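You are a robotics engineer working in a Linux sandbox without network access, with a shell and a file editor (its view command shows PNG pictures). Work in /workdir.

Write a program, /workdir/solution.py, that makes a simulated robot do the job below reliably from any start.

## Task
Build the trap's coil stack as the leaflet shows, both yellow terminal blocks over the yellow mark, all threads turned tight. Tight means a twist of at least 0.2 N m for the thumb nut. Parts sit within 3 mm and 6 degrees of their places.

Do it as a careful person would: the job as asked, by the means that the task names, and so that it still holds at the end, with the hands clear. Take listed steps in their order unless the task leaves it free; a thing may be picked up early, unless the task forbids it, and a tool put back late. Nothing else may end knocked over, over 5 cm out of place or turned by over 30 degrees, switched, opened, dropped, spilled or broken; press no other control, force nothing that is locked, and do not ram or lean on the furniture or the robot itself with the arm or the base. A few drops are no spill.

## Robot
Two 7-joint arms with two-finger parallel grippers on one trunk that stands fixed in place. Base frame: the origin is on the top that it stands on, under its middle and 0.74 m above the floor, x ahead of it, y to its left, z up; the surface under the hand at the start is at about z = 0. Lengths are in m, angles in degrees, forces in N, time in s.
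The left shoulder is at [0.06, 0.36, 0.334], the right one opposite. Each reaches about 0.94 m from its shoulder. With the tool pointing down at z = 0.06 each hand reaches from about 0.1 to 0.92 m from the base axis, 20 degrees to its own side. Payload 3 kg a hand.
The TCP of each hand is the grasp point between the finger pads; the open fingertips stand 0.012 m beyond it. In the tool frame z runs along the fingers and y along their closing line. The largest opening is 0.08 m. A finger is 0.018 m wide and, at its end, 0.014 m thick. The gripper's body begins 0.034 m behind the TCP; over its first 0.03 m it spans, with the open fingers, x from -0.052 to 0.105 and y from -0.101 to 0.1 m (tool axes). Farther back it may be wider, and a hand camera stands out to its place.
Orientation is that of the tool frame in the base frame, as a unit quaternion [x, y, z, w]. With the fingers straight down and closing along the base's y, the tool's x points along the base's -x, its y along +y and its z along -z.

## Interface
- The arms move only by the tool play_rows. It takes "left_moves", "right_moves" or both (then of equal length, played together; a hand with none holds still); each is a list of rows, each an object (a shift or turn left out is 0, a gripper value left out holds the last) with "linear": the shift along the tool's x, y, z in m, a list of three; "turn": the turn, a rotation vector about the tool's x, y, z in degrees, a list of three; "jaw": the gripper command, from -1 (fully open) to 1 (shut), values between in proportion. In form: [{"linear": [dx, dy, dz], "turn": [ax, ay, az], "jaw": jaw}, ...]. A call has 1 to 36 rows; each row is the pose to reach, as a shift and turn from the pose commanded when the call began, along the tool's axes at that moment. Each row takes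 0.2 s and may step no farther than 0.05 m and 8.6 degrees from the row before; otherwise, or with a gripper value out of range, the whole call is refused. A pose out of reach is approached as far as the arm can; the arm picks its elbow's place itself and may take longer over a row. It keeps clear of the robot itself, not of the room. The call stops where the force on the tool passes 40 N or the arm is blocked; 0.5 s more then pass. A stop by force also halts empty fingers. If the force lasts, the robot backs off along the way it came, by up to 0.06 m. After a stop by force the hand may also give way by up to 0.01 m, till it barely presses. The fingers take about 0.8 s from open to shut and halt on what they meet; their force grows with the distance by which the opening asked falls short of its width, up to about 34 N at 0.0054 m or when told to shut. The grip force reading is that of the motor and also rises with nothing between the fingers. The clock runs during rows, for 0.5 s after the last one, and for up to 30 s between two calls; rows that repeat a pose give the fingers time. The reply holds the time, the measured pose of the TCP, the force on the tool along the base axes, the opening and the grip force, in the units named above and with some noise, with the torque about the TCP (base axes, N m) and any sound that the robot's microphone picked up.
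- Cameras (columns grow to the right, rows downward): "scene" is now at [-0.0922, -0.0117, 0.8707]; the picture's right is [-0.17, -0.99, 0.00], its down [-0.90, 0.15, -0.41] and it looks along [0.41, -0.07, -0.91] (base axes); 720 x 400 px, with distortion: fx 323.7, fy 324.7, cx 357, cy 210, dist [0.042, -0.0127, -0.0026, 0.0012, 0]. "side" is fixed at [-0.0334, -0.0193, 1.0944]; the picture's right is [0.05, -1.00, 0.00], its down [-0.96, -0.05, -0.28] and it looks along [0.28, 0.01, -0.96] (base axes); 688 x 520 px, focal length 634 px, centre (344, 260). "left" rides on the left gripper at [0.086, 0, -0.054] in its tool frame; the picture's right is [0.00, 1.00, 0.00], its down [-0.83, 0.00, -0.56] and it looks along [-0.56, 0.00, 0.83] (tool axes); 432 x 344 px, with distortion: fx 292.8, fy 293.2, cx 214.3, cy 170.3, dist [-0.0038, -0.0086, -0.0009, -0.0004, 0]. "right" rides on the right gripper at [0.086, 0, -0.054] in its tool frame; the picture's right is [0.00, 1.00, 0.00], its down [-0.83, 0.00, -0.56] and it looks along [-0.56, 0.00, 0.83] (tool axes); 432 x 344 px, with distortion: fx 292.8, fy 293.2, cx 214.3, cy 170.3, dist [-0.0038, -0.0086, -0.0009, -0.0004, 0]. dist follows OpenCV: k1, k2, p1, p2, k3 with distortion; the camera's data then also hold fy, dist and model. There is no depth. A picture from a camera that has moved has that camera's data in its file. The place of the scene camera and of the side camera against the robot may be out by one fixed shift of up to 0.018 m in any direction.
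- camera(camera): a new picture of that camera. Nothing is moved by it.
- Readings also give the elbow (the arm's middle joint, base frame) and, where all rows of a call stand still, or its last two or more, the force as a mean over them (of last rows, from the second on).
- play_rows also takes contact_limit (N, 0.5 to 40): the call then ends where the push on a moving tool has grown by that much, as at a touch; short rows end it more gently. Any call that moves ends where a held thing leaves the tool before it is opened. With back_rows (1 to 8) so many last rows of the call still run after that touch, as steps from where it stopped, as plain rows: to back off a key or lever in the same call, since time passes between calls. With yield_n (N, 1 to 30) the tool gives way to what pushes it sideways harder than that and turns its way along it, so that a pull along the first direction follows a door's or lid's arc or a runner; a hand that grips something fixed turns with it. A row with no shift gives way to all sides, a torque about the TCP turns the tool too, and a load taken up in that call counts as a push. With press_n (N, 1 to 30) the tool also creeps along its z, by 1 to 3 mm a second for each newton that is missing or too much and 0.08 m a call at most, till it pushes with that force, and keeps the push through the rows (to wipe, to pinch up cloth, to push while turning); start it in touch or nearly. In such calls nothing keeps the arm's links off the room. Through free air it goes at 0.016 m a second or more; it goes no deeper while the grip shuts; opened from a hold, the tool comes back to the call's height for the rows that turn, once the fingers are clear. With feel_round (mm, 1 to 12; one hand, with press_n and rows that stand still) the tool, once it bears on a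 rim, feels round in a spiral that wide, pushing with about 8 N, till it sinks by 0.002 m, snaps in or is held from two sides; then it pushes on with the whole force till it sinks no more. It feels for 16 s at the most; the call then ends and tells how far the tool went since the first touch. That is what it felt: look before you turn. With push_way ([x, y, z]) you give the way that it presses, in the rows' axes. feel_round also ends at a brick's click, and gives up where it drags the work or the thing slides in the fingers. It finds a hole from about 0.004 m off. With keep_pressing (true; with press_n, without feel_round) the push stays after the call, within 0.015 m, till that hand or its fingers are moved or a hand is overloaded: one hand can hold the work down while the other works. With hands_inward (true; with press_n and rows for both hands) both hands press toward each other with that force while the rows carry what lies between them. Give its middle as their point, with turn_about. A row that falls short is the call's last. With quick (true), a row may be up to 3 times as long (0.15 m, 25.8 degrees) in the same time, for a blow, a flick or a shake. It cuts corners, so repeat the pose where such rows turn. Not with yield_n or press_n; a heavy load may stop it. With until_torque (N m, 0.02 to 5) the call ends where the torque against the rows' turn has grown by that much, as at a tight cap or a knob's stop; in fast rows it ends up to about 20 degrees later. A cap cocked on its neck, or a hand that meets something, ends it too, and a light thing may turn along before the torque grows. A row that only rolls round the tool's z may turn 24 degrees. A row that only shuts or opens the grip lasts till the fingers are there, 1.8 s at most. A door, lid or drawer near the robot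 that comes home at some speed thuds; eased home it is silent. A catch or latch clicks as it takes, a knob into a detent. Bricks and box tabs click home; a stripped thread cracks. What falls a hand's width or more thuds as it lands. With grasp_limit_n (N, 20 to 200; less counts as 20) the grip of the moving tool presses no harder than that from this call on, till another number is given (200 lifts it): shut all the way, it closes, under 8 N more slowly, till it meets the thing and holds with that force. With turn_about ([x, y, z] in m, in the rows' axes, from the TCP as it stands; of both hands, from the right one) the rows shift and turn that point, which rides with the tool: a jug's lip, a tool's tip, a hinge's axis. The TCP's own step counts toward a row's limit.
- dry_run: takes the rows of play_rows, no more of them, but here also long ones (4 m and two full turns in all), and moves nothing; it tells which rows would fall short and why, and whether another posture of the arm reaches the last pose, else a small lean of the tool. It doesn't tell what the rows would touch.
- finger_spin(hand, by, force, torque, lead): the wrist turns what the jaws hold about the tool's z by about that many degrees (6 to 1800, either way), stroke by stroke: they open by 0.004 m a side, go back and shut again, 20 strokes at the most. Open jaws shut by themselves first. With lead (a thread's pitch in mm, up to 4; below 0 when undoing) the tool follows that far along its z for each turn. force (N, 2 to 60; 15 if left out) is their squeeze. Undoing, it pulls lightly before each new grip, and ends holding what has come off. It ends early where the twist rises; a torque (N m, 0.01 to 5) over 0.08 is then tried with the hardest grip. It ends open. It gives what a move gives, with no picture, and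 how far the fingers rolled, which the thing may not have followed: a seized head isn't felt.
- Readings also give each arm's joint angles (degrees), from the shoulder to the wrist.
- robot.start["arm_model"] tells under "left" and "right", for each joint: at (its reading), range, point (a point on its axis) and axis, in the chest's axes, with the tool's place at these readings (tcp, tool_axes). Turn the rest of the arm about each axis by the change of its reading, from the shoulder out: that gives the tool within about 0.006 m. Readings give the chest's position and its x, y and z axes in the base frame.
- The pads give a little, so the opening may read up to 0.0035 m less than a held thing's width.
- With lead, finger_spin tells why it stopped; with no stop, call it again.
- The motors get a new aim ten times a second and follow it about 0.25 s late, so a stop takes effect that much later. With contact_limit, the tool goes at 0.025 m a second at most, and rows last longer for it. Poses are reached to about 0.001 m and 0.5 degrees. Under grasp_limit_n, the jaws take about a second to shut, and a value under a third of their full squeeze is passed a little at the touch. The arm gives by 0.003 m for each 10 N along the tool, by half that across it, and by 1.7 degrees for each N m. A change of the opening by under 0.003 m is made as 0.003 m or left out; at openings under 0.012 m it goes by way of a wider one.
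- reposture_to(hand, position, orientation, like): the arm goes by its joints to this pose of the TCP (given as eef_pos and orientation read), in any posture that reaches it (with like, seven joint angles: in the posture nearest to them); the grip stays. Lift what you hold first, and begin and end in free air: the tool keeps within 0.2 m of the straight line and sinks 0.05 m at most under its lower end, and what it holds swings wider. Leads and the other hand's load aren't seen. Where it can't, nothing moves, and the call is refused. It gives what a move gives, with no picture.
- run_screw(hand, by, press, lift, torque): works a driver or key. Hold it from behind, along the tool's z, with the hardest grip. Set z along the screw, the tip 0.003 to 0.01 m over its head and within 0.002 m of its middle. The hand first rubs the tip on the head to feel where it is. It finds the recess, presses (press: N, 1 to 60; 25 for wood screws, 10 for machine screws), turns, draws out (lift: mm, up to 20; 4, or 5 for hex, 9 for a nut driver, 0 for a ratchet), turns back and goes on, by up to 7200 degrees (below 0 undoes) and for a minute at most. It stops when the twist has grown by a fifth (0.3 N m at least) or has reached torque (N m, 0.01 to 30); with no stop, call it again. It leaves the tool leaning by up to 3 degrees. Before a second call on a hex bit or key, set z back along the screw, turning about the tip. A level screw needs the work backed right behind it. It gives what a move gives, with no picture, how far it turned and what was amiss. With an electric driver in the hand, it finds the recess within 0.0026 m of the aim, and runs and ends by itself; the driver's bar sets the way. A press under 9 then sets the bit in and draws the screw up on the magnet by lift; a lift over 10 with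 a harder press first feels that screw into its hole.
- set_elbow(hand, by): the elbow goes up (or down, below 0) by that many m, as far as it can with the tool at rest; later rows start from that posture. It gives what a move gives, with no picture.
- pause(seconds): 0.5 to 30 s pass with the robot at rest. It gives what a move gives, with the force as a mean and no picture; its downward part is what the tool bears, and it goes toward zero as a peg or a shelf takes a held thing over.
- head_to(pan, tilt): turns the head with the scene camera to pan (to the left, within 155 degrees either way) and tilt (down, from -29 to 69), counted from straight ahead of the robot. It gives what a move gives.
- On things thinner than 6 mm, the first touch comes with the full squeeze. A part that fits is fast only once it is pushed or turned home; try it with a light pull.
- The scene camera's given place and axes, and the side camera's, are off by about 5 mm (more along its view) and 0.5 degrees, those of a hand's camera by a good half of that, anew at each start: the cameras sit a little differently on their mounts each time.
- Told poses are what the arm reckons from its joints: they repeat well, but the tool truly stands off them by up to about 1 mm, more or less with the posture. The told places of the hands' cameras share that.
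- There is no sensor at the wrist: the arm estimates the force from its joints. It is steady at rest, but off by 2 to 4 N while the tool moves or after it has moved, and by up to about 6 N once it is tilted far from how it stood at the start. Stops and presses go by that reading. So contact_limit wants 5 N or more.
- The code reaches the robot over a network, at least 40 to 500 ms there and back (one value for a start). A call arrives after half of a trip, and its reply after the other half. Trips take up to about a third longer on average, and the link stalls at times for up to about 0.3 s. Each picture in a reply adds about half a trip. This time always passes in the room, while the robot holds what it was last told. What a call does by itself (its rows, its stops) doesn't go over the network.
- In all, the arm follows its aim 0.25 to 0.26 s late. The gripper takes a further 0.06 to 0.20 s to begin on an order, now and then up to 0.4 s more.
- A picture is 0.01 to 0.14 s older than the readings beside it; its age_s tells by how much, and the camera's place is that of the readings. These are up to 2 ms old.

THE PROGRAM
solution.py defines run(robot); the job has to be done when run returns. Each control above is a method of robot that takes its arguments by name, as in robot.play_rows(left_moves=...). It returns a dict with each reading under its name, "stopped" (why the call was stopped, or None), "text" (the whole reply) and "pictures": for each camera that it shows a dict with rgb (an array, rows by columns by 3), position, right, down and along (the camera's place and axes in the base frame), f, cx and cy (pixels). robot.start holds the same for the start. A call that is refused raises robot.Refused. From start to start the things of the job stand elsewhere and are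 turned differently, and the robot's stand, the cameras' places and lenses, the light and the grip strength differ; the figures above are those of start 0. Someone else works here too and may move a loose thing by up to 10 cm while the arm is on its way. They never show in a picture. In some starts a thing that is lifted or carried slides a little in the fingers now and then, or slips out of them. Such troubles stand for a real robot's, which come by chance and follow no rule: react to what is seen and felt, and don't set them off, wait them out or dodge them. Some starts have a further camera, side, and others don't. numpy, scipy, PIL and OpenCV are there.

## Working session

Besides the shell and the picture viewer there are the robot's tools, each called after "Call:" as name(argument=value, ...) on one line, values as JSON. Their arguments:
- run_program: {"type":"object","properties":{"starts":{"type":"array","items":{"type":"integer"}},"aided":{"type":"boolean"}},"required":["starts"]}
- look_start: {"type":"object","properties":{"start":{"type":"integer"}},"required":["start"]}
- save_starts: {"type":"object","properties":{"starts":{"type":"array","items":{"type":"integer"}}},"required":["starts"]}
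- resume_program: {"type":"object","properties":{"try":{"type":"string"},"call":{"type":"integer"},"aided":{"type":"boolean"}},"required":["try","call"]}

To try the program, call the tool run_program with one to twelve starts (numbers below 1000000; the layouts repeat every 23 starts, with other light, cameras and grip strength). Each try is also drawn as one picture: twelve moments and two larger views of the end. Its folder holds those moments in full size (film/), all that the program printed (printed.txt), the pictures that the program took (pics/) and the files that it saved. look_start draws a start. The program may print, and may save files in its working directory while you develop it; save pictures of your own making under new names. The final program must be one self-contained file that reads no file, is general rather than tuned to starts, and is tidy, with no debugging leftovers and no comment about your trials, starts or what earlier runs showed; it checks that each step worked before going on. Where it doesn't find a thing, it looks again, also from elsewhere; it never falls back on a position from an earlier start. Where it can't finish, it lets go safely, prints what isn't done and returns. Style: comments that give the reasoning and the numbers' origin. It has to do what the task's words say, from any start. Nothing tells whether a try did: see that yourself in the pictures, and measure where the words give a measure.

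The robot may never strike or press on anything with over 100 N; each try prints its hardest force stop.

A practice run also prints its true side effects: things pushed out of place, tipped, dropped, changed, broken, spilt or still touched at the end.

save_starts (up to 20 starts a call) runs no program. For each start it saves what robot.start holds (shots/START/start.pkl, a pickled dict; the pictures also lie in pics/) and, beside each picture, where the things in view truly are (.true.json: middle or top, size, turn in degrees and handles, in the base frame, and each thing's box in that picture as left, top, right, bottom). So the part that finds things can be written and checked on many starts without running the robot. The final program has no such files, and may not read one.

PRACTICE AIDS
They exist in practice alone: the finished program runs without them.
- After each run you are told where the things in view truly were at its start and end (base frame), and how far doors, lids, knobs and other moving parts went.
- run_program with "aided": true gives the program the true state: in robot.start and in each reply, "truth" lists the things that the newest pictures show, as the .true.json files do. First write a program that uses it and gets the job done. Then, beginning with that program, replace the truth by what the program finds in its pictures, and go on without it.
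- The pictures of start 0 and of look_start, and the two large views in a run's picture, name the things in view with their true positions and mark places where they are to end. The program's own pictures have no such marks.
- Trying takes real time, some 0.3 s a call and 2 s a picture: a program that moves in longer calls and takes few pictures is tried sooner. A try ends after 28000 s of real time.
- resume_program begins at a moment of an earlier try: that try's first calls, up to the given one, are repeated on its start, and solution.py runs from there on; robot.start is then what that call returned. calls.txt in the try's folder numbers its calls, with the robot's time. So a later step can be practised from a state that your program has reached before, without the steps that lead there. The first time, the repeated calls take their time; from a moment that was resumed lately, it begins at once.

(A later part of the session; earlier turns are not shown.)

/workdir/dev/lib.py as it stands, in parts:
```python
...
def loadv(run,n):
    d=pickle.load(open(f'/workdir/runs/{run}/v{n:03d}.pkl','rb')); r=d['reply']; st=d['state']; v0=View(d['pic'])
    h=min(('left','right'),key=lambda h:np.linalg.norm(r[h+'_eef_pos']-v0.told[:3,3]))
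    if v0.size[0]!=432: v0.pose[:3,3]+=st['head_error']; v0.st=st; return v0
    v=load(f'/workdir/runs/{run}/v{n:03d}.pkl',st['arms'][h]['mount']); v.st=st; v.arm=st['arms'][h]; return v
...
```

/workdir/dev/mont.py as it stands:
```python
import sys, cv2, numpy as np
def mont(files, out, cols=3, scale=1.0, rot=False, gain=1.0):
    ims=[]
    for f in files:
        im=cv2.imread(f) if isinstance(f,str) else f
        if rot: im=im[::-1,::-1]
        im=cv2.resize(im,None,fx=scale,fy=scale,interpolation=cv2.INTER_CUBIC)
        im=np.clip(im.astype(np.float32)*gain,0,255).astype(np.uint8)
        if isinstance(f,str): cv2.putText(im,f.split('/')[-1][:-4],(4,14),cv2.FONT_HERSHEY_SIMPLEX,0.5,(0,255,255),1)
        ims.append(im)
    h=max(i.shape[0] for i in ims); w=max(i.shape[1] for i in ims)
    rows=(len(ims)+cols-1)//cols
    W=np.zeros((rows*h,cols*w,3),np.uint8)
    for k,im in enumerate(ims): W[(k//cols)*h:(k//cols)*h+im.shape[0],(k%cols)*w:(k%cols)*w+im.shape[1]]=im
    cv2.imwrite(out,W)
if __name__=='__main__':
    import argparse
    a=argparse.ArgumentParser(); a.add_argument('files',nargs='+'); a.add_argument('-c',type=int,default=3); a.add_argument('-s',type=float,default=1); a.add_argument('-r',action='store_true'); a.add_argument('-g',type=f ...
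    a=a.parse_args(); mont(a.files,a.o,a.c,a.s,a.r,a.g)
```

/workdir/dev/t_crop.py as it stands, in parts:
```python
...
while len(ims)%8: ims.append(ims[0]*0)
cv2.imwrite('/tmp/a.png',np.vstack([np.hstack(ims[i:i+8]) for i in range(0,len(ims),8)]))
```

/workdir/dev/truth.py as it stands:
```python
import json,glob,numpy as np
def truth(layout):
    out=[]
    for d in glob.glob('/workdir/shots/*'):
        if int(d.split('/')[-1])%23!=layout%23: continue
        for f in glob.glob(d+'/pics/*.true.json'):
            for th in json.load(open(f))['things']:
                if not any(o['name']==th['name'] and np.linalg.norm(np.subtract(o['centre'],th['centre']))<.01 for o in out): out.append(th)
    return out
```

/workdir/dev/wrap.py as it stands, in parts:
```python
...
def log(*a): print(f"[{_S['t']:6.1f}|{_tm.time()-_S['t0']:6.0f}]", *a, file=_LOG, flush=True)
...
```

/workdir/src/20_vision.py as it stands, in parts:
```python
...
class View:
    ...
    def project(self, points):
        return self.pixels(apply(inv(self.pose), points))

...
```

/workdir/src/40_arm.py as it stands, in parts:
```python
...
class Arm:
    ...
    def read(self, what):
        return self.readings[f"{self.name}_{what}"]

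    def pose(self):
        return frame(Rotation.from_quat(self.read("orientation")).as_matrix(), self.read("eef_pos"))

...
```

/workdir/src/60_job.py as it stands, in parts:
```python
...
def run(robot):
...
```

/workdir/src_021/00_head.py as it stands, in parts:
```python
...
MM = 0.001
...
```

Call:
run_program(starts=[0,3,7,9,12,14,15,21])

```text
start 0: the program ran to its end; ended at 2246 s after 778 calls; force stops 0; side effects: none; picture: runs/024_start0/film.png
truly, at the start (base frame, m): red coil middle [0.19, 0.079, 0.011], turned 177.0 degrees; blue coil middle [0.46, -0.211, 0.011], turned -102.0 degrees; cell cradle middle [0.396, 0.139, 0.008], turned -87.0 degrees; glass cell middle [0.329, 0.37, 0.011], turned 140.0 degrees; clamp plate middle [0.18, -0.159, 0.01], turned -74.0 degrees; spacer sleeve middle [0.113, 0.217, 0.014], turned 60.0 degrees; spacer sleeve middle [0.184, 0.161, 0.014], turned -23.0 degrees; spacer sleeve middle [0.452, 0.248, 0.014], turned -130.0 degrees; spacer sleeve middle [0.247, 0.258, 0.014], turned -50.0 degrees; thumb nut middle [0.361, -0.48, 0.008], turned -22.0 degrees; thumb nut middle [0.318, -0.237, 0.008], turned 8.0 degrees; thumb nut middle [0.503, -0.369, 0.008], turned -6.0 degrees; thumb nut middle [0.372, -0.331, 0.008], turned 15.0 degrees; leaflet middle [0.661, -0.055, 0.133], turned -89.0 degrees
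truly, at the end (base frame, m): red coil middle [0.351, -0.049, 0.025], turned -90.0 degrees; blue coil middle [0.351, -0.05, 0.08], turned -90.0 degrees; cell cradle middle [0.35, -0.049, 0.044], turned -90.0 degrees; glass cell middle [0.35, -0.049, 0.052], turned 90.0 degrees; clamp plate middle [0.35, -0.05, 0.1], turned -89.0 degrees; spacer sleeve middle [0.314, -0.003, 0.055], turned 76.0 degrees; spacer sleeve middle [0.386, -0.097, 0.055], turned -97.0 degrees; spacer sleeve middle [0.314, -0.097, 0.055], turned 158.0 degrees; spacer sleeve middle [0.386, -0.003, 0.055], turned -143.0 degrees; thumb nut middle [0.314, -0.003, 0.103], turned 135.0 degrees; thumb nut middle [0.753, -0.267, 0.012], turned 5.0 degrees; thumb nut middle [0.386, -0.003, 0.103], turned -64.0 degrees; thumb nut middle [0.386, -0.097, 0.103], turned 61.0 degrees
Trying again: the cell cradle slipped out of the fingers.
FORCED DROP of glass cell step 2
Trying again: forced slip.
Trying again: the jaws shut to 0 mm, which is not a spacer sleeve.
FORCED DROP of spacer sleeve step 6
Trying again: forced slip.
FORCED DROP of thumb nut step 9
Trying again: forced slip.
FORCED DROP of thumb nut step 10
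Trying again: forced slip.
Trying again: neither arm can reach the thumb nut.
FORCED DROP of thumb nut step 11
Trying again: forced slip.
Trying again: the thumb nut is not where it was.
Trying again: neither arm can reach the thumb nut.
Trying again: neither arm can reach the thumb nut.
Trying again: neither arm can reach the thumb nut.
Trying again: neither arm can reach the thumb nut.
Trying again: neither arm can reach the thumb nut.
Trying again: neither arm can reach the thumb nut.
Trying again: neither arm can reach the thumb nut.
Trying again: neither arm can reach the thumb nut.
Trying again: the thumb nut is not where it was.
Trying again: neither arm can reach the thumb nut.
Trying again: neither arm can reach the thumb nut.
Trying again: neither arm can reach the thumb nut.
Trying again: the thumb nut is not where it was.
Trying again: neither arm can reach the thumb nut.
Trying again: neither arm can reach the thumb nut.
Giving up: the thumb nut could not be found.
Not put on: thumb nut.
end t=2246 real=3758

start 3: the program ran to its end; ended at 1551 s after 539 calls; force stops 0; side effects: none; picture: runs/024_start3/film.png
truly, at the start (base frame, m): red coil middle [0.22, 0.214, 0.011], turned 135.0 degrees; blue coil middle [0.373, -0.353, 0.011], turned -23.0 degrees; cell cradle middle [0.43, 0.123, 0.008], turned 98.0 degrees; glass cell middle [0.068, 0.222, 0.011], turned 153.0 degrees; clamp plate middle [0.209, -0.295, 0.01], turned 72.0 degrees; spacer sleeve middle [0.341, 0.275, 0.014], turned 153.0 degrees; spacer sleeve middle [0.288, 0.077, 0.014], turned -115.0 degrees; spacer sleeve middle [0.147, -0.07, 0.014], turned 102.0 degrees; spacer sleeve middle [0.213, 0.078, 0.014], turned -124.0 degrees; thumb nut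 middle [0.493, -0.406, 0.008], turned 37.0 degrees; thumb nut middle [0.202, -0.511, 0.008], turned 61.0 degrees; thumb nut middle [0.266, -0.457, 0.008], turned -122.0 degrees; thumb nut middle [0.432, -0.233, 0.008], turned 157.0 degrees; leaflet middle [0.61, -0.107, 0.133], turned -88.0 degrees; ruler middle [0.65, 0.35, 0.002], turned -86.0 degrees
truly, at the end (base frame, m): red coil middle [0.3, -0.1, 0.025], turned -90.0 degrees; blue coil middle [0.3, -0.1, 0.08], turned -90.0 degrees; cell cradle middle [0.3, -0.101, 0.044], turned 90.0 degrees; glass cell middle [0.3, -0.1, 0.052], turned 90.0 degrees; clamp plate middle [0.3, -0.1, 0.1], turned 90.0 degrees; spacer sleeve middle [0.336, -0.053, 0.055], turned 123.0 degrees; spacer sleeve middle [0.264, -0.053, 0.055], turned -106.0 degrees; spacer sleeve middle [0.336, -0.147, 0.055], turned 102.0 degrees; spacer sleeve middle [0.263, -0.147, 0.055], turned 160.0 degrees; thumb nut middle [0.336, -0.147, 0.103], turned 105.0 degrees; thumb nut middle [0.336, -0.053, 0.103], turned 86.0 degrees; thumb nut middle [0.264, -0.053, 0.103], turned -170.0 degrees; thumb nut middle [0.534, 0.488, 0.008], turned 43.0 degrees
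Trying again: the glass cell is not where it was.
Trying again: the spacer sleeve slipped out of the fingers.
Trying again: the spacer sleeve is not where it was.
FORCED DROP of thumb nut step 9
Trying again: forced slip.
Trying again: the thumb nut cannot be made out in the fingers.
Trying again: the thumb nut cannot be made out in the fingers.
Trying again: the thumb nut slipped out of the fingers.
Trying again: the thumb nut cannot be made out in the fingers.
Trying again: the thumb nut cannot be made out in the fingers.
Trying again: the thumb nut cannot be made out in the fingers.
Trying again: the thumb nut is not where it was.
Trying again: the thumb nut slipped out of the fingers.
Trying again: the thumb nut is not where it was.
FORCED DROP of thumb nut step 12
Trying again: forced slip.
Trying again: the thumb nut is not where it was.
Trying again: the thumb nut is not where it was.
Trying again: the thumb nut is not where it was.
Trying again: the thumb nut is not where it was.
Trying again: the thumb nut slipped out of the fingers.
Trying again: the thumb nut is not where it was.
Trying again: the thumb nut is not where it was.
Trying again: the thumb nut is not where it was.
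Trying again: the thumb nut slipped out of the fingers.
Trying again: the thumb nut is not where it was.
Trying again: the thumb nut slipped out of the fingers.
Trying again: the thumb nut slipped out of the fingers.
Giving up: the thumb nut could not be found.
Not put on: thumb nut.
end t=1551 real=2726

start 7: the program ran to its end; ended at 1588 s after 526 calls; force stops 0; side effects: none; picture: runs/024_start7/film.png
truly, at the start (base frame, m): red coil middle [0.174, -0.062, 0.011], turned -150.0 degrees; blue coil middle [0.466, -0.512, 0.011], turned 137.0 degrees; cell cradle middle [0.433, 0.047, 0.008], turned -130.0 degrees; glass cell middle [0.145, 0.151, 0.011], turned -74.0 degrees; clamp plate middle [0.304, -0.334, 0.01], turned 27.0 degrees; spacer sleeve middle [0.247, 0.072, 0.014], turned -36.0 degrees; spacer sleeve middle [0.485, 0.268, 0.014], turned -126.0 degrees; spacer sleeve middle [0.266, 0.215, 0.014], turned 113.0 degrees; spacer sleeve middle [0.189, 0.263, 0.014], turned 142.0 degrees; thumb nut middle [0.301, -0.636, 0.008], turned -139.0 degrees; thumb nut middle [0.193, -0.269, 0.008], turned -6.0 degrees; thumb nut middle [0.188, -0.571, 0.008], turned -171.0 degrees; leaflet middle [0.634, -0.2, 0.133], turned -86.0 degrees
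truly, at the end (base frame, m): red coil middle [0.35, -0.15, 0.025], turned -90.0 degrees; blue coil middle [0.35, -0.15, 0.08], turned -90.0 degrees; cell cradle middle [0.35, -0.149, 0.044], turned 90.0 degrees; glass cell middle [0.35, -0.149, 0.052], turned -90.0 degrees; clamp plate middle [0.35, -0.149, 0.1], turned 90.0 degrees; spacer sleeve middle [0.386, -0.103, 0.055], turned -81.0 degrees; spacer sleeve middle [0.386, -0.197, 0.055], turned 158.0 degrees; spacer sleeve middle [0.314, -0.197, 0.055], turned 99.0 degrees; spacer sleeve middle [0.314, -0.104, 0.055], turned 127.0 degrees; thumb nut middle [0.314, -0.103, 0.103], turned -121.0 degrees; thumb nut middle [0.386, -0.197, 0.103], turned 33.0 degrees; thumb nut middle [0.386, -0.103, 0.103], turned 56.0 degrees; thumb nut middle [0.314, -0.197, 0.103], turned -105.0 degrees
Trying again: the cell cradle slipped out of the fingers.
FORCED DROP of glass cell step 2
Trying again: forced slip.
FORCED DROP of thumb nut step 9
Trying again: forced slip.
Trying again: the thumb nut is not where it was.
Trying again: the thumb nut is not where it was.
Trying again: the thumb nut is not where it was.
FORCED DROP of thumb nut step 10
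Trying again: forced slip.
Trying again: the thumb nut cannot be made out in the fingers.
Trying again: the jaws shut to 15 mm, which is not a thumb nut.
Trying again: the jaws shut to 15 mm, which is not a thumb nut.
FORCED DROP of thumb nut step 12
Trying again: forced slip.
Trying again: the thumb nut is not where it was.
Trying again: the thumb nut is not where it was.
Trying again: the thumb nut is not where it was.
Trying again: the thumb nut is not where it was.
Trying again: the thumb nut is not where it was.
Trying again: the thumb nut is not where it was.
Trying again: the thumb nut is not where it was.
The stack is built and its four nuts are tight.
end t=1587 real=2750

start 9: the program ran to its end; ended at 1210 s after 337 calls; force stops 0; side effects: none; picture: runs/024_start9/film.png
truly, at the start (base frame, m): red coil middle [0.132, 0.184, 0.011], turned -135.0 degrees; blue coil middle [0.439, -0.205, 0.011], turned 120.0 degrees; cell cradle middle [0.305, 0.669, 0.008], turned 123.0 degrees; glass cell middle [0.342, 0.431, 0.011], turned -149.0 degrees; clamp plate middle [0.335, -0.056, 0.01], turned 176.0 degrees; spacer sleeve middle [0.501, 0.473, 0.014], turned -147.0 degrees; spacer sleeve middle [0.412, 0.449, 0.014], turned -35.0 degrees; spacer sleeve middle [0.151, 0.563, 0.014], turned 48.0 degrees; spacer sleeve middle [0.467, 0.408, 0.014], turned -42.0 degrees; thumb nut middle [0.437, -0.057, 0.008], turned 115.0 degrees; thumb nut middle [0.224, 0.017, 0.008], turned 176.0 degrees; thumb nut middle [0.475, 0.067, 0.008], turned -2.0 degrees; thumb nut middle [0.311, -0.154, 0.008], turned 141.0 degrees; leaflet middle [0.654, 0.166, 0.133], turned -91.0 degrees; ruler middle [0.7, 0.6, 0.002], turned -86.0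 degrees
truly, at the end (base frame, m): red coil middle [0.351, 0.151, 0.025], turned -90.0 degrees; blue coil middle [0.35, 0.15, 0.08], turned -90.0 degrees; cell cradle middle [0.351, 0.149, 0.044], turned -90.0 degrees; glass cell middle [0.351, 0.15, 0.052], turned 90.0 degrees; clamp plate middle [0.349, 0.151, 0.1], turned -90.0 degrees; spacer sleeve middle [0.386, 0.104, 0.055], turned 124.0 degrees; spacer sleeve middle [0.314, 0.197, 0.055], turned 159.0 degrees; spacer sleeve middle [0.314, 0.103, 0.055], turned -55.0 degrees; spacer sleeve middle [0.386, 0.198, 0.055], turned -56.0 degrees; thumb nut middle [0.386, 0.103, 0.103], turned 135.0 degrees; thumb nut middle [0.386, 0.197, 0.103], turned 115.0 degrees; thumb nut middle [0.314, 0.197, 0.103], turned 88.0 degrees; thumb nut middle [0.314, 0.103, 0.103], turned 83.0 degrees
Trying again: the jaws shut to 0 mm, which is not a cell cradle.
Looking from elsewhere: no way was found for the right arm.
FORCED DROP of thumb nut step 9
Trying again: forced slip.
The stack is built and its four nuts are tight.
end t=1210 real=2173

start 12: the program ran to its end; ended at 1306 s after 342 calls; force stops 0; side effects: none; picture: runs/024_start12/film.png
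truly, at the start (base frame, m): red coil middle [0.468, 0.365, 0.011], turned -57.0 degrees; blue coil middle [0.21, -0.167, 0.011], turned -106.0 degrees; cell cradle middle [0.652, 0.249, 0.008], turned 65.0 degrees; glass cell middle [0.55, 0.649, 0.011], turned 65.0 degrees; clamp plate middle [-0.107, -0.097, 0.01], turned 121.0 degrees; spacer sleeve middle [0.504, 0.128, 0.014], turned -57.0 degrees; spacer sleeve middle [0.51, 0.522, 0.014], turned -20.0 degrees; spacer sleeve middle [0.591, 0.401, 0.014], turned 24.0 degrees; spacer sleeve middle [0.69, 0.395, 0.014], turned -77.0 degrees; thumb nut middle [0.42, 0.035, 0.008], turned -76.0 degrees; thumb nut middle [0.128, -0.102, 0.008], turned -93.0 degrees; thumb nut middle [0.008, 0.163, 0.008], turned 44.0 degrees; thumb nut middle [0.179, 0.232, 0.008], turned -93.0 degrees; leaflet middle [0.493, -0.156, 0.133], turned -136.0 degrees
truly, at the end (base frame, m): red coil middle [0.354, 0.142, 0.025], turned -135.0 degrees; blue coil middle [0.354, 0.142, 0.08], turned -135.0 degrees; cell cradle middle [0.353, 0.141, 0.044], turned -135.0 degrees; glass cell middle [0.354, 0.141, 0.052], turned 45.0 degrees; clamp plate middle [0.354, 0.141, 0.1], turned -135.0 degrees; spacer sleeve middle [0.295, 0.134, 0.055], turned -37.0 degrees; spacer sleeve middle [0.345, 0.083, 0.055], turned -51.0 degrees; spacer sleeve middle [0.412, 0.149, 0.055], turned -5.0 degrees; spacer sleeve middle [0.362, 0.2, 0.055], turned 140.0 degrees; thumb nut middle [0.361, 0.2, 0.103], turned -110.0 degrees; thumb nut middle [0.346, 0.083, 0.103], turned -32.0 degrees; thumb nut middle [0.412, 0.149, 0.103], turned 71.0 degrees; thumb nut middle [0.295, 0.134, 0.103], turned -56.0 degrees
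FORCED DROP of thumb nut step 10
Trying again: forced slip.
FORCED DROP of thumb nut step 11
Trying again: forced slip.
FORCED DROP of thumb nut step 12
Trying again: forced slip.
The stack is built and its four nuts are tight.
end t=1305 real=2491

start 14: the program ran to its end; ended at 1167 s after 356 calls; force stops 0; side effects: none; picture: runs/024_start14/film.png
truly, at the start (base frame, m): red coil middle [0.138, 0.167, 0.011], turned 170.0 degrees; blue coil middle [0.468, -0.22, 0.011], turned -83.0 degrees; cell cradle middle [0.39, 0.23, 0.008], turned -84.0 degrees; glass cell middle [0.417, 0.47, 0.011], turned 39.0 degrees; clamp plate middle [0.181, -0.083, 0.01], turned 173.0 degrees; spacer sleeve middle [0.335, 0.467, 0.014], turned 120.0 degrees; spacer sleeve middle [0.234, 0.238, 0.014], turned 177.0 degrees; spacer sleeve middle [0.231, 0.068, 0.014], turned -3.0 degrees; spacer sleeve middle [0.288, 0.235, 0.014], turned 85.0 degrees; thumb nut middle [0.307, -0.329, 0.008], turned 124.0 degrees; thumb nut middle [0.478, -0.031, 0.008], turned 29.0 degrees; thumb nut middle [0.415, -0.091, 0.008], turned 116.0 degrees; thumb nut middle [0.244, -0.324, 0.008], turned -24.0 degrees; leaflet middle [0.657, 0.113, 0.133], turned -89.0 degrees; ruler middle [0.7, 0.5, 0.002], turned -86.0 degrees
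truly, at the end (base frame, m): red coil middle [0.35, 0.05, 0.025], turned -90.0 degrees; blue coil middle [0.35, 0.05, 0.08], turned -90.0 degrees; cell cradle middle [0.35, 0.049, 0.044], turned -90.0 degrees; glass cell middle [0.35, 0.049, 0.052], turned -90.0 degrees; clamp plate middle [0.35, 0.05, 0.1], turned -91.0 degrees; spacer sleeve middle [0.314, 0.003, 0.055], turned 90.0 degrees; spacer sleeve middle [0.386, 0.097, 0.055], turned 134.0 degrees; spacer sleeve middle [0.314, 0.097, 0.055], turned 13.0 degrees; spacer sleeve middle [0.386, 0.003, 0.055], turned 70.0 degrees; thumb nut middle [0.386, 0.003, 0.103], turned 60.0 degrees; thumb nut middle [0.381, -0.053, 0.012], turned 96.0 degrees; thumb nut middle [0.314, 0.097, 0.103], turned 107.0 degrees; thumb nut middle [0.386, 0.097, 0.103], turned -53.0 degrees
Trying again: the thumb nut slipped out of the fingers.
Trying again: the thumb nut is not where it was.
Trying again: the thumb nut is not where it was.
Trying again: the jaws shut to 14 mm, which is not a thumb nut.
Trying again: the thumb nut is not where it was.
Trying again: neither arm can reach the thumb nut.
Trying again: the thumb nut is not where it was.
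Trying again: the thumb nut is not where it was.
Trying again: the thumb nut is not where it was.
Trying again: the thumb nut is not where it was.
Trying again: neither arm can reach the thumb nut.
Trying again: the thumb nut is not where it was.
Trying again: the thumb nut is not where it was.
Trying again: the thumb nut is not where it was.
Trying again: the thumb nut is not where it was.
Trying again: the thumb nut is not where it was.
Giving up: the thumb nut could not be found.
Not put on: thumb nut.
end t=1167 real=2117

start 15: the program ran to its end; ended at 1271 s after 384 calls; force stops 0; side effects: none; picture: runs/024_start15/film.png
truly, at the start (base frame, m): red coil middle [0.266, 0.568, 0.011], turned 133.0 degrees; blue coil middle [0.141, -0.013, 0.011], turned 7.0 degrees; cell cradle middle [0.432, 0.34, 0.008], turned 103.0 degrees; glass cell middle [0.417, 0.613, 0.011], turned 66.0 degrees; clamp plate middle [0.155, 0.189, 0.01], turned -123.0 degrees; spacer sleeve middle [0.206, 0.311, 0.014], turned -23.0 degrees; spacer sleeve middle [0.407, 0.499, 0.014], turned 11.0 degrees; spacer sleeve middle [0.328, 0.282, 0.014], turned -39.0 degrees; spacer sleeve middle [0.462, 0.477, 0.014], turned 0.0 degrees; thumb nut middle [0.517, -0.237, 0.008], turned -49.0 degrees; thumb nut middle [0.255, 0.005, 0.008], turned -97.0 degrees; thumb nut middle [0.269, -0.096, 0.008], turned -163.0 degrees; thumb nut middle [0.498, -0.037, 0.008], turned -81.0 degrees; leaflet middle [0.66, 0.085, 0.133], turned -89.0 degrees
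truly, at the end (base frame, m): red coil middle [0.349, 0.15, 0.025], turned -90.0 degrees; blue coil middle [0.35, 0.15, 0.08], turned -90.0 degrees; cell cradle middle [0.35, 0.149, 0.044], turned 90.0 degrees; glass cell middle [0.35, 0.15, 0.052], turned -90.0 degrees; clamp plate middle [0.35, 0.15, 0.1], turned -90.0 degrees; spacer sleeve middle [0.314, 0.197, 0.055], turned -52.0 degrees; spacer sleeve middle [0.385, 0.103, 0.055], turned 55.0 degrees; spacer sleeve middle [0.314, 0.104, 0.055], turned -23.0 degrees; spacer sleeve middle [0.386, 0.197, 0.055], turned -29.0 degrees; thumb nut middle [0.386, 0.103, 0.103], turned 43.0 degrees; thumb nut middle [0.314, 0.197, 0.103], turned -46.0 degrees; thumb nut middle [0.386, 0.197, 0.103], turned 176.0 degrees; thumb nut middle [0.314, 0.103, 0.103], turned -155.0 degrees
Trying again: the red coil slipped out of the fingers.
FORCED DROP of spacer sleeve step 5
Trying again: forced slip.
FORCED DROP of thumb nut step 9
Trying again: forced slip.
FORCED DROP of thumb nut step 10
Trying again: forced slip.
Trying again: the thumb nut cannot be made out in the fingers.
FORCED DROP of thumb nut step 11
Trying again: forced slip.
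FORCED DROP of thumb nut step 12
Trying again: forced slip.
The stack is built and its four nuts are tight.
end t=1271 real=2404

start 21: the program ran to its end; ended at 1510 s after 449 calls; force stops 0; side effects: none; picture: runs/024_start21/film.png
truly, at the start (base frame, m): red coil middle [0.306, 0.352, 0.011], turned 76.0 degrees; blue coil middle [0.164, 0.163, 0.011], turned 138.0 degrees; cell cradle middle [0.581, 0.436, 0.008], turned 127.0 degrees; glass cell middle [0.401, 0.661, 0.011], turned 18.0 degrees; clamp plate middle [0.281, -0.019, 0.01], turned -79.0 degrees; spacer sleeve middle [0.428, 0.525, 0.014], turned -91.0 degrees; spacer sleeve middle [0.449, 0.264, 0.014], turned -92.0 degrees; spacer sleeve middle [0.394, 0.379, 0.014], turned 1.0 degrees; thumb nut middle [0.223, -0.24, 0.008], turned 158.0 degrees; thumb nut middle [0.498, -0.202, 0.008], turned 124.0 degrees; thumb nut middle [0.294, -0.256, 0.008], turned 0.0 degrees; thumb nut middle [0.239, -0.137, 0.008], turned 135.0 degrees; leaflet middle [0.613, 0.088, 0.133], turned -90.0 degrees; ruler middle [0.7, 0.6, 0.002], turned -86.0 degrees
truly, at the end (base frame, m): red coil middle [0.349, 0.151, 0.025], turned -90.0 degrees; blue coil middle [0.351, 0.15, 0.08], turned -90.0 degrees; cell cradle middle [0.349, 0.149, 0.044], turned 90.0 degrees; glass cell middle [0.349, 0.15, 0.052], turned -90.0 degrees; clamp plate middle [0.351, 0.15, 0.1], turned -90.0 degrees; spacer sleeve middle [0.386, 0.103, 0.055], turned 150.0 degrees; spacer sleeve middle [0.386, 0.197, 0.055], turned -140.0 degrees; spacer sleeve middle [0.314, 0.197, 0.055], turned -129.0 degrees; thumb nut middle [0.386, 0.103, 0.103], turned -163.0 degrees; thumb nut middle [0.314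, 0.103, 0.103], turned -105.0 degrees; thumb nut middle [0.386, 0.197, 0.103], turned -145.0 degrees; thumb nut middle [0.314, 0.197, 0.103], turned 0.0 degrees
truly, parts that move: stapler arm turns from 0 (shut) to 9 (open) degrees: -0 at the start, -0 to -0 on the way, -0 at the end
FORCED DROP of glass cell step 2
Trying again: forced slip.
FORCED DROP of thumb nut step 9
Trying again: forced slip.
Trying again: the thumb nut slipped out of the fingers.
Trying again: the thumb nut slipped out of the fingers.
FORCED DROP of thumb nut step 10
Trying again: forced slip.
Trying again: the thumb nut is not where it was.
Trying again: the thumb nut slipped out of the fingers.
FORCED DROP of thumb nut step 11
Trying again: forced slip.
FORCED DROP of thumb nut step 12
Trying again: forced slip.
Trying again: the thumb nut is not where it was.
The stack is built and its four nuts are tight.
end t=1510 real=2717
```

```bash
cd /workdir; cat > dev/brief.sh <<'E'
#!/bin/sh
# brief.sh run pattern nlines
awk -v p="$2" -v N="$3" '$0~p{f=1} f&&(/camera|note|PRINT|choose_pick|grip |grasp_limit|TOUCH|left the tool|NONE|REFUSED|DRY/){print; n++} n>=N{exit}' /workdir/runs/$1/log.txt | sed 's/^\[[^]]*\] *//; s/F=\[[^]]*\]//; s/dq=.*q=\[[^]]*\]//; s/Trying again: //; s/{[^}]*}//; s/([0-9.]*s)//; s/thumb nut/nut/g' | awk '/camera/{printf "%s ", $1; next} {print}' | cut -c1-190
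E
chmod +x dev/brief.sh; dev/brief.sh 024_start14 "nut slipped" 110
```

```text
PRINT the nut slipped out of the fingers.
#222 note  nut 380.9,-53.7,-0 m0.23
choose_pick  left nut at [ 243.95 -324.19] tilt 0  cost 1.62
#225 note  nut 243.7,-325.3,-0 m0.63
#228 play_r l  p=[ 244.  -325.3   16. ]  gap=24.6/41.8   
#232 grip nut [-0.07  0.48 -0.5  -0.01  0.2  -0.  ] share~0.80
#234 play_r l  p=[385.1  96.1 117.9]  gap=24.6/42.6   row 4: TOUCH
#245 choose_pick  left nut at [380.91 -53.75] tilt -15  cost 3.71
#248 note  
PRINT the nut is not where it was.
#251 note  nut(s180 z-0) 384.5,-54.9,180 m0.24
choose_pick  left nut at [384.54 -54.92] tilt 45  cost 5.34
#253 note  
PRINT the nut is not where it was.
#258 note  nut 382.1,-56.7,-0 m0.24
choose_pick  right nut at [382.12 -56.71] tilt -15  cost 3.37
#261 note  nut 384.2,-64.6,-0 m0.22
#264 play_r r  p=[384.4 -67.   21.7]  gap=14.4/42.0   
PRINT the jaws shut to 14 mm, which is not a nut.
#268 note  nut 381.9,-53.6,0 m0.27
choose_pick  right nut at [381.91 -53.59] tilt -15  cost 3.97
#271 note  
PRINT the nut is not where it was.
#274 note  
#276 note  nut(s90 z0) 374.4,-55.3,18 m0.29
PRINT neither arm can reach the nut.
#278 note  nut 378.3,-53.5,0 m0.28
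choose_pick  right nut at [378.28 -53.5 ] tilt -15  cost 4.07
#281 note  
PRINT the nut is not where it was.
#286 note  nut 379.8,-52.4,-0 m0.34
choose_pick  left nut at [379.83 -52.41] tilt 45  cost 5.98
#290 note  nut(s90 z-0) 376.0,-53.8,6 m0.37
PRINT the nut is not where it was.
#293 note  nut 379.7,-53.6,-0 m0.42
choose_pick  left nut at [379.67 -53.62] tilt -15  cost 3.91
#296 note  
PRINT the nut is not where it was.
#299 note  nut(s180 z0) 378.5,-52.4,180 m0.24
choose_pick  right nut at [378.46 -52.37] tilt 45  cost 6.87
#303 note  nut(s90 z0) 376.3,-54.2,7 m0.35
PRINT the nut is not where it was.
#306 note  nut(s90 z0) 375.5,-55.2,27 m0.27
PRINT neither arm can reach the nut.
#308 note  nut 379.9,-53.5,-0 m0.40
choose_pick  right nut at [379.87 -53.54] tilt -15  cost 3.82
#311 note  nut(s90 z0) 386.2,-63.6,110 m0.27
PRINT the nut is not where it was.
#315 note  nut 381.8,-53.7,0 m0.28
choose_pick  left nut at [381.84 -53.73] tilt -15  cost 4.46
#319 note  
PRINT the nut is not where it was.
#322 note  nut 381.8,-54.1,-0 m0.26
choose_pick  left nut at [381.84 -54.11] tilt 45  cost 5.42
#324 note  nut(s90 z-0) 376.0,-53.7,6 m0.37
PRINT the nut is not where it was.
#327 note  nut 377.9,-53.9,0 m0.42
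choose_pick  right nut at [377.95 -53.87] tilt 45  cost 6.36
#331 note  nut(s90 z-0) 376.2,-54.0,7 m0.35
PRINT the nut is not where it was.
#334 note  nut 379.6,-53.5,-0 m0.35
choose_pick  left nut at [379.56 -53.5 ] tilt -27  cost 7.41
#338 note  
PRINT the nut is not where it was.
#341 note  
PRINT Giving up: the nut could not be found.
PRINT Not put on: nut.
PRINT end t=1167 real=2117
```

```bash
cd /workdir/dev; cat > t_c.py <<'E'
# crops round a place: run x y z n...
exec(open('lib.py').read())
ims=[]
for spec in ' '.join(sys.argv[1:]).split('/'):
  a=spec.split(); run=a[0]; p=np.array([float(x) for x in a[1:4]])*MM
  for n in map(int,a[4:]):
    v=loadv(run,n); c=v.project(p[None])[0]; r=v.focal[0]*0.04/np.linalg.norm(v.pose[:3,3]-p)
    M=np.array([[100/r,0,100-c[0]*100/r],[0,100/r,100-c[1]*100/r]]); im=cv2.warpAffine(v.image[:,:,::-1],M,(200,200),flags=cv2.INTER_CUBIC)
    im=np.clip(im*230/np.percentile(im,99),0,255).astype(np.uint8); cv2.putText(im,f"{run[4:]} {n}",(2,12),0,.42,(0,255,255),1); ims.append(im)
while len(ims)%6: ims.append(ims[0]*0)
cv2.imwrite('/tmp/a.png',np.vstack([np.hstack(ims[i:i+6]) for i in range(0,len(ims),6)]))
E
python t_c.py 024_start14 381 -53 12 222 248 251 253 258 261 268 271 276 278 281 286 290 293 296 299 311 334; ./brief.sh 024_start3 "FORCED DROP of thumb nut step 9" 170
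```

```text
PRINT FORCED DROP of nut step 9
PRINT forced slip.
#221 note  nut 493.6,-405.9,0 m0.58; nut 402.5,-285.5,-0 m0.31
choose_pick  left nut at [ 402.52 -285.5 ] tilt 0  cost 1.18
#223 note  nut 401.6,-286.2,0 m0.33
#226 play_r l  p=[ 401.7 -286.3   16.1]  gap=24.1/37.7   
#230 PRINT the nut cannot be made out in the fingers.
choose_pick  left nut at [ 400. -280.] tilt 0  cost 1.44
choose_pick  left nut at [ 400. -280.] tilt 0  cost 1.38
#238 note  nut 399.7,-279.9,0 m0.34
#241 play_r l  p=[ 399.5 -279.7   16. ]  gap=24.1/38.2   
#245 PRINT the nut cannot be made out in the fingers.
choose_pick  left nut at [ 400. -280.] tilt 0  cost 1.44
PRINT the nut slipped out of the fingers.
#250 note  
choose_pick  right nut at [ 493.62 -405.92] tilt 0  cost 2.19
#255 note  nut 493.6,-405.5,0 m0.88; nut 515.4,-356.4,-0 m0.27
#258 play_r r  p=[ 493.6 -405.3   16.1]  gap=24.8/38.3   
#262 grip nut [ 0.02  0.43 -0.14 -0.03 -0.02 -0.  ] share~0.80
#264 play_r r  p=[ 335.1 -145.6  120.5]  gap=24.8/38.0   row 4: TOUCH
#265 play_r r  p=[ 335.2 -146.2  118.5]  gap=24.8/37.8   row 2: TOUCH
#266 play_r r  p=[ 335.2 -146.2  118.5]  gap=24.8/38.3   row 1: TOUCH
#276 choose_pick  right nut at [ 515.4  -356.36] tilt 0  cost 3.02
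#278 note  nut 520.7,-350.6,-0 m0.29
#281 play_r r  p=[ 520.3 -350.7   15.9]  gap=24.8/37.9   
#285 PRINT the nut cannot be made out in the fingers.
choose_pick  right nut at [280. 120.] tilt 0  cost 1.72
#289 play_r r  p=[280.6 120.6  15.8]  gap=24.8/38.2   row 12: TOUCH
choose_pick  right nut at [280. 120.] tilt 0  cost 1.63
#293 note  nut 276.9,123.9,-0 m0.34
#296 play_r r  p=[277.1 124.1  16. ]  gap=24.8/38.5   
#299 PRINT the nut cannot be made out in the fingers.
choose_pick  right nut at [280. 120.] tilt 0  cost 1.70
#303 play_r r  p=[279.9 119.8  15.9]  gap=24.8/38.1   row 12: TOUCH
choose_pick  right nut at [280. 120.] tilt 0  cost 1.63
#307 note  nut 281.4,118.6,0 m0.34
#310 play_r r  p=[281.2 118.5  15.5]  gap=24.8/38.4   
#313 PRINT the nut cannot be made out in the fingers.
choose_pick  right nut at [280. 120.] tilt 0  cost 1.70
choose_pick  right nut at [280. 120.] tilt 0  cost 1.63
#321 note  nut(s90 z-0) 280.3,118.4,106 m0.46
PRINT the nut is not where it was.
#323 note  nut(s180 z-0) 281.9,121.8,180 m0.36
choose_pick  right nut at [ 265.54 -455.86] tilt 0  cost 4.85
#326 note  nut 201.1,-511.5,-0 m0.61; nut 264.8,-456.9,-0 m0.58
#329 play_r r  p=[ 265.1 -456.7   15.6]  gap=23.4/37.6   
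REFUSED reposture_to it found no way there; nothing moved [-73.  11.  58. 158. 148. -18.  30.] -> [-17.  -6.  38. 159.  79.  12. -28.]
#335 grip nut [-0.05  0.05 -1.29 -0.04  0.14 -0.  ] share~0.84
#337 play_r r  p=[263.7 -53.  117.8]  gap=23.4/37.9   row 4: TOUCH
#348 choose_pick  right nut at [ 201.1  -511.51] tilt 0  cost 5.41
#352 note  nut 201.3,-510.2,-0 m0.63
#355 play_r r  p=[ 201.2 -510.3   15.8]  gap=24.5/37.8   
#356 play_r r  p=[ 200.5 -510.2   82.2]  gap=0.0/25.1   row 3: the held thing left the tool
PRINT the nut slipped out of the fingers.
#359 note  nut 250.6,-531.1,-0 m0.67
choose_pick  right nut at [ 250.61 -531.06] tilt 0  cost 4.20
#362 note  nut 250.0,-530.2,-0 m0.62
#365 play_r r  p=[ 249.9 -530.3   16. ]  gap=24.8/38.2   
REFUSED reposture_to it found no way there; nothing moved [   8.   17.  -61.  155. -138.  -22.  -32.] -> [ 18.   8. -21. 154. -68.   3. -15.]
#370 grip nut [ 0.    0.15 -0.61  0.04  0.13 -0.  ] share~0.85
#372 play_r r  p=[336.2 -52.3 117.8]  gap=24.8/38.4   row 4: TOUCH
#383 choose_pick  right nut at [281.89 121.77] tilt 45  cost 3.77
#385 note  nut(s90 z-0) 280.8,118.2,107 m0.51
PRINT the nut is not where it was.
choose_pick  right nut at [283.01 111.03] tilt 45  cost 4.12
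#387 note  nut(s90 z-0) 280.7,118.8,106 m0.52
#390 play_r r  p=[277.9 127.1  17.6]  gap=23.4/38.1   
choose_entry  NONE
choose_pick  right nut at [280. 120.] tilt 0  cost 3.11
#395 play_r r  p=[282.6 118.9  20.1]  gap=23.4/37.9   row 12: TOUCH
choose_pick  right nut at [280. 120.] tilt 0  cost 2.95
#399 note  nut 282.0,118.1,-0 m0.64
#402 play_r r  p=[282.1 117.8  15.7]  gap=23.4/38.1   
PRINT FORCED DROP of nut step 12
PRINT forced slip.
#408 note  nut 332.1,118.4,-0 m0.51
choose_pick  left nut at [332.14 118.44] tilt 0  cost 2.25
#414 note  nut(s180 z0) 331.0,120.2,180 m0.42
PRINT the nut is not where it was.
#416 note  nut 330.8,120.8,-0 m0.66
choose_pick  left nut at [330.84 120.78] tilt 0  cost 1.54
#418 note  nut(s180 z0) 331.1,120.4,180 m0.57
PRINT the nut is not where it was.
#420 note  nut 330.6,120.7,-0 m0.66
choose_pick  left nut at [330.56 120.69] tilt 0  cost 1.77
#422 note  nut(s180 z-0) 330.8,120.1,180 m0.54
PRINT the nut is not where it was.
#424 note  nut(s180 z-0) 331.6,120.2,180 m0.34
choose_pick  left nut at [331.62 120.25] tilt 45  cost 4.55
#426 note  nut 331.0,120.9,-0 m0.41
#429 play_r l  p=[333.7 122.3  18.7]  gap=24.5/37.8   
choose_entry  NONE
choose_pick  left nut at [480. 240.] tilt 0  cost 1.68
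choose_pick  left nut at [480. 240.] tilt 0  cost 1.68
#437 note  nut(s180 z-0) 479.3,240.3,180 m0.62
PRINT the nut is not where it was.
#439 note  nut(s180 z-0) 479.1,239.9,180 m0.59
choose_pick  left nut at [479.14 239.93] tilt 45  cost 3.73
#441 note  nut 479.0,240.3,-0 m0.47
#444 play_r l  p=[480.4 242.5  19.2]  gap=24.5/37.6   
#445 play_r l  p=[493.5 265.6  83.7]  gap=0.0/26.4   row 3: the held thing left the tool
PRINT the nut slipped out of the fingers.
#448 note  nut 523.6,243.6,-0 m0.51
choose_pick  left nut at [523.56 243.6 ] tilt 0  cost 1.18
#451 note  nut(s180 z-0) 525.9,245.5,180 m0.60
PRINT the nut is not where it was.
#453 note  nut 523.4,244.3,-0 m0.55
choose_pick  left nut at [523.42 244.28] tilt 0  cost 1.31
#455 note  nut(s180 z0) 526.2,245.7,180 m0.55
PRINT the nut is not where it was.
#457 note  nut(s180 z-0) 525.8,246.2,180 m0.50
choose_pick  left nut at [525.79 246.17] tilt 45  cost 4.26
#459 note  nut 525.8,245.4,-0 m0.45
#462 play_r l  p=[527.3 247.5  19.2]  gap=23.0/37.7   
choose_entry  NONE
choose_pick  left nut at [480. 280.] tilt 0  cost 2.20
#466 play_r l  p=[481.7 281.7  19.2]  gap=23.0/37.7   row 12: TOUCH
choose_pick  left nut at [480. 280.] tilt 0  cost 2.17
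#471 note  nut(s180 z-0) 479.7,278.5,180 m0.42
PRINT the nut is not where it was.
#473 note  nut(s180 z-0) 479.9,279.2,180 m0.42
choose_pick  left nut at [479.9  279.24] tilt 45  cost 4.34
#476 
```

View /tmp/a.png

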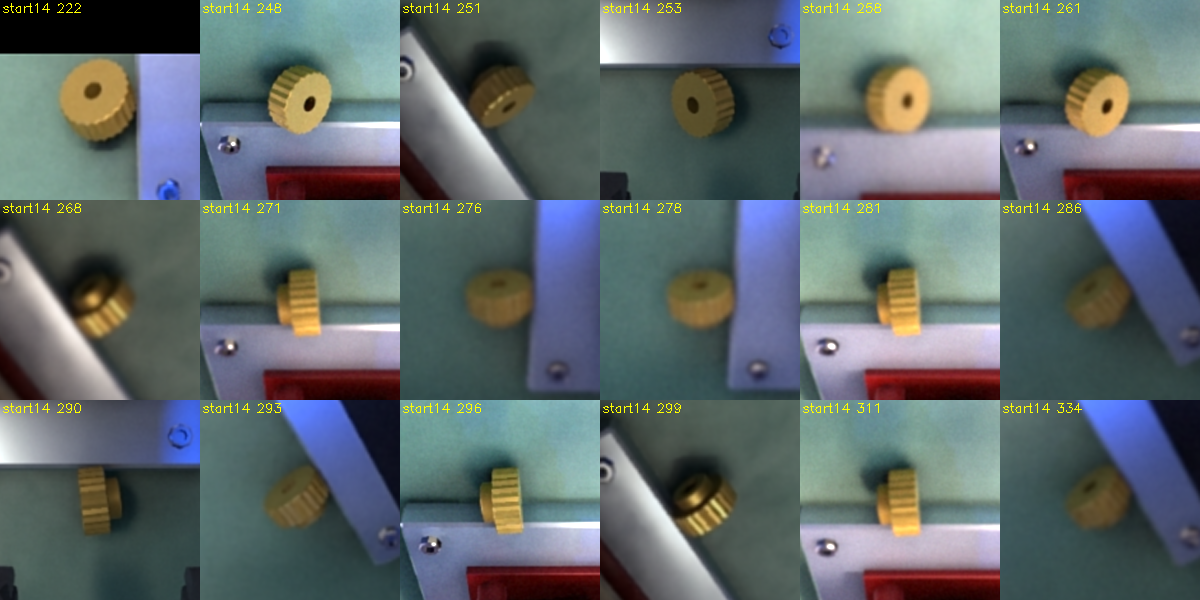

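```bash
cd /workdir/dev; ./brief.sh 024_start0 "FORCED DROP of thumb nut step 9" 75; echo; ./brief.sh 024_start7 "FORCED DROP of thumb nut step 9" 125 | grep -v "play_r.*row.*TOUCH"
```

```text
PRINT FORCED DROP of nut step 9
PRINT forced slip.
#217 note  nut 373.0,-332.2,0 m0.52
choose_pick  left nut at [ 373.04 -332.2 ] tilt 0  cost 0.98
#219 note  nut 372.8,-331.9,0 m0.54
#222 play_r l  p=[ 373.  -331.7   16.3]  gap=24.1/33.9   
#225 grip nut [-0.1   0.38  1.21 -0.02  0.19 -0.  ] share~0.62
#227 play_r l  p=[387.2 -97.7 123.6]  gap=23.4/33.8   row 4: TOUCH
#228 play_r l  p=[387.  -97.6 121.9]  gap=23.4/33.8   row 2: TOUCH
#229 play_r l  p=[386.9 -97.4 120.8]  gap=23.4/34.0   row 1: TOUCH
#230 play_r l  p=[386.9 -97.3 120.8]  gap=23.4/34.9   row 1: TOUCH
#240 choose_pick  right nut at [ 501.65 -366.22] tilt 0  cost 1.88
#245 note  nut 503.0,-368.7,-0 m0.85
#248 play_r r  p=[ 503.3 -368.2   16.4]  gap=23.4/33.7   
PRINT FORCED DROP of nut step 10
PRINT forced slip.
#254 note  nut(s90 z44) 388.5,9.7,-178 m0.32; nut(s180 z-0) 491.4,-299.7,-180 m0.52
PRINT neither arm can reach the nut.
#256 note  
choose_pick  right nut at [ 361.59 -477.41] tilt 0  cost 2.33
#259 note  nut 361.1,-481.0,-0 m0.81
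#262 play_r r  p=[ 361.3 -480.3   15.9]  gap=24.8/34.1   
#266 grip nut [-0.09 -0.35 -0.91  0.04  0.09 -0.  ] share~0.82
#268 play_r r  p=[313.9  -2.2 120.3]  gap=24.8/33.6   row 4: TOUCH
#279 choose_pick  right nut at [ 491.43 -299.67] tilt 45  cost 3.81
#282 note  nut(s180 z-0) 492.3,-299.9,180 m0.45
#285 play_r r  p=[ 493.6 -301.5   17.1]  gap=23.4/34.0   
choose_entry  NONE
choose_pick  right nut at [ 486.18 -323.57] tilt 45  cost 5.55
#289 play_r r  p=[ 487.7 -323.4   18.6]  gap=23.4/34.3   row 12: TOUCH
choose_pick  right nut at [ 486.18 -323.57] tilt 45  cost 5.43
#293 note  nut 500.5,-331.3,0 m0.56
#296 play_r r  p=[ 498.2 -329.2   18.7]  gap=23.4/34.1   
choose_entry  NONE
choose_pick  right nut at [ 480. -320.] tilt 0  cost 1.81
#301 play_r r  p=[ 481.5 -322.    18.9]  gap=23.4/34.4   row 12: TOUCH
choose_pick  right nut at [ 480. -320.] tilt 0  cost 1.68
#306 note  nut 480.2,-319.7,-0 m0.79
#309 play_r r  p=[ 480.4 -319.1   16.4]  gap=24.8/34.1   
PRINT FORCED DROP of nut step 11
PRINT forced slip.
#315 note  nut(s90 z-0) 432.2,-440.8,146 m0.29
choose_pick  right nut at [ 438.47 -444.98] tilt 45  cost 6.18
#317 note  nut(s90 z-0) 430.4,-442.2,140 m0.34
#320 play_r r  p=[ 424.2 -436.7   17.4]  gap=23.4/33.6   
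choose_entry  NONE
choose_pick  right nut at [ 480. -440.] tilt 0  cost 1.87
choose_pick  right nut at [ 480. -440.] tilt 0  cost 1.54
#328 note  nut(s180 z-0) 478.1,-438.5,180 m0.54
PRINT the nut is not where it was.
choose_pick  right nut at [ 478.12 -438.46] tilt 45  cost 3.73
#330 note  nut(s180 z-0) 478.6,-437.7,-180 m0.56
#333 play_r r  p=[ 481.  -437.    17.2]  gap=24.8/33.5   
choose_entry  NONE
choose_pick  right nut at [ 527.13 -440.  ] tilt 45  cost 7.57
#337 play_r r  p=[ 529.2 -439.5   20.5]  gap=24.8/33.8   row 12: TOUCH
choose_pick  right nut at [ 527.13 -440.  ] tilt 45  cost 7.82
#342 

PRINT FORCED DROP of nut step 9
PRINT forced slip.
#210 note  nut 425.5,-502.8,-0 m0.57; nut 187.4,-572.7,-0 m0.43
choose_pick  right nut at [ 425.45 -502.77] tilt 0  cost 1.49
#212 note  nut(s180 z-0) 426.9,-502.4,180 m0.66
PRINT the nut is not where it was.
#214 note  nut 426.4,-502.2,-0 m0.66
choose_pick  right nut at [ 426.42 -502.22] tilt 0  cost 1.60
#216 note  nut(s180 z-0) 426.4,-501.8,180 m0.58
PRINT the nut is not where it was.
#218 note  nut 427.9,-503.5,-0 m0.47; nut 186.4,-572.5,-0 m0.45
choose_pick  right nut at [ 427.89 -503.48] tilt 0  cost 1.91
#220 note  nut(s180 z-0) 425.9,-502.6,180 m0.46
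PRINT the nut is not where it was.
#222 note  nut 187.1,-572.4,-0 m0.43; nut(s180 z-0) 426.1,-502.5,180 m0.42
choose_pick  left nut at [ 191.4  -269.48] tilt 0  cost 4.35
#227 note  nut 192.5,-269.9,0 m0.74
#230 play_r l  p=[ 192.5 -270.2   15.9]  gap=23.6/35.9   
#234 grip nut [-0.09  0.92 -0.85 -0.02  0.24 -0.  ] share~0.78
#247 choose_pick  right nut at [ 187.13 -572.39] tilt 0  cost 5.38
#252 note  nut 187.9,-570.8,0 m0.62; nut 124.2,-450.3,-0 m0.49
#255 play_r r  p=[ 188.  -570.7   15.9]  gap=25.1/36.0   
REFUSED reposture_to it found no way there; nothing moved [  -9.   15.  -61.  156. -140.  -21.  -32.] -> [-34.  -1.  -2. 157. -57.   7. -43.]
PRINT FORCED DROP of nut step 10
PRINT forced slip.
#264 note  nut(s180 z-0) 426.9,-503.0,180 m0.46; nut(s90 z-0) 431.1,-369.2,7 m0.43
choose_pick  right nut at [ 426.88 -502.97] tilt 45  cost 3.49
#266 note  nut(s180 z-0) 427.2,-502.2,180 m0.46
#269 play_r r  p=[ 430.  -502.1   17.6]  gap=24.5/36.0   
choose_entry  NONE
choose_pick  right nut at [ 363.57 -526.18] tilt 45  cost 6.45
choose_pick  right nut at [ 363.57 -526.18] tilt 45  cost 6.57
#277 note  nut(s90 z-0) 358.8,-524.9,118 m0.46
#280 play_r r  p=[ 354.8 -517.2   17.5]  gap=23.4/35.7   
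choose_entry  NONE
choose_pick  right nut at [ 360. -520.] tilt 0  cost 3.31
REFUSED reposture_to it found no way there; nothing moved [ -15.   -0.   -1.  169. -125.   38.  -13.] -> [ -38.   10.    4.  147.   15.   49. -166.]
choose_pick  right nut at [ 360. -520.] tilt 0  cost 2.91
#290 note  nut 362.7,-523.3,0 m0.81; nut 432.6,-369.9,0 m0.31
#293 play_r r  p=[ 362.4 -523.5   16.3]  gap=24.9/36.3   
#297 grip nut [-0.06  0.02 -0.87 -0.01  0.05 -0.  ] share~0.89
#310 choose_pick  right nut at [ 432.59 -369.85] tilt 0  cost 1.74
#314 note  nut 436.3,-370.3,0 m0.34
#317 play_r r  p=[ 436.  -370.1   15.6]  gap=22.8/35.9   
#321 PRINT the nut cannot be made out in the fingers.
choose_pick  right nut at [320.  40.] tilt 0  cost 1.41
choose_pick  right nut at [320.  40.] tilt 0  cost 1.36
#329 note  nut 314.3,41.7,0 m0.34
#332 play_r r  p=[314.2  41.9  16.4]  gap=14.8/36.1   
PRINT the jaws shut to 15 mm, which is not a nut.
choose_pick  right nut at [ 124.15 -450.25] tilt 55  cost 10.13
#339 note  nut 125.5,-452.1,0 m0.54
#342 play_r r  p=[ 129.5 -457.9   16.7]  gap=23.6/36.2   
choose_entry  NONE
choose_pick  right nut at [ 440. -400.] tilt 0  cost 1.96
choose_pick  right nut at [ 440. -400.] tilt 0  cost 2.00
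#351 note  nut 440.6,-399.1,0 m0.81
#354 play_r r  p=[ 440.5 -398.8   16.6]  gap=25.1/36.3   
#358 grip nut [-0.    0.15 -0.25 -0.07  0.14 -0.  ] share~0.86
#371 #373 note  nut 311.4,39.5,-0 m0.34
choose_pick  left nut at [311.43  39.49] tilt 0  cost 2.06
#376 note  nut 317.4,42.0,0 m0.24
#379 play_r l  p=[317.3  41.8  16.2]  gap=14.8/35.9   
PRINT the jaws shut to 15 mm, which is not a nut.
#383 note  nut 318.0,37.1,0 m0.33
choose_pick  left nut at [318.04  37.14] tilt 0  cost 1.33
#386 note  nut 318.7,38.3,0 m0.36
#389 play_r l  p=[318.2  38.1  16.2]  gap=24.9/35.8   
PRINT FORCED DROP of nut step 12
PRINT forced slip.
#395 note  
#397 note  nut(s90 z74) 394.5,-125.4,10 m0.24; nut(s90 z-0) 362.9,39.4,166 m0.32
choose_pick  right nut at [370.15  37.57] tilt 45  cost 4.86
#401 note  nut(s90 z-0) 361.5,39.1,166 m0.43
#404 play_r r  p=[353.4  41.   18. ]  gap=23.4/35.6   
choose_entry  NONE
choose_pick  left nut at [320.  80.] tilt 0  cost 2.56
choose_pick  left nut at [320.  80.] tilt 0  cost 2.56
#418 note  nut(s180 z-0) 315.5,81.9,180 m0.37
PRINT the nut is not where it was.
#420 note  nut 316.0,82.4,-0 m0.62
choose_pick  left nut at [316.05  82.36] tilt 0  cost 1.41
#422 note  nut(s180 z-0) 316.5,82.6,180 m0.58
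PRINT the nut is not where it was.
```

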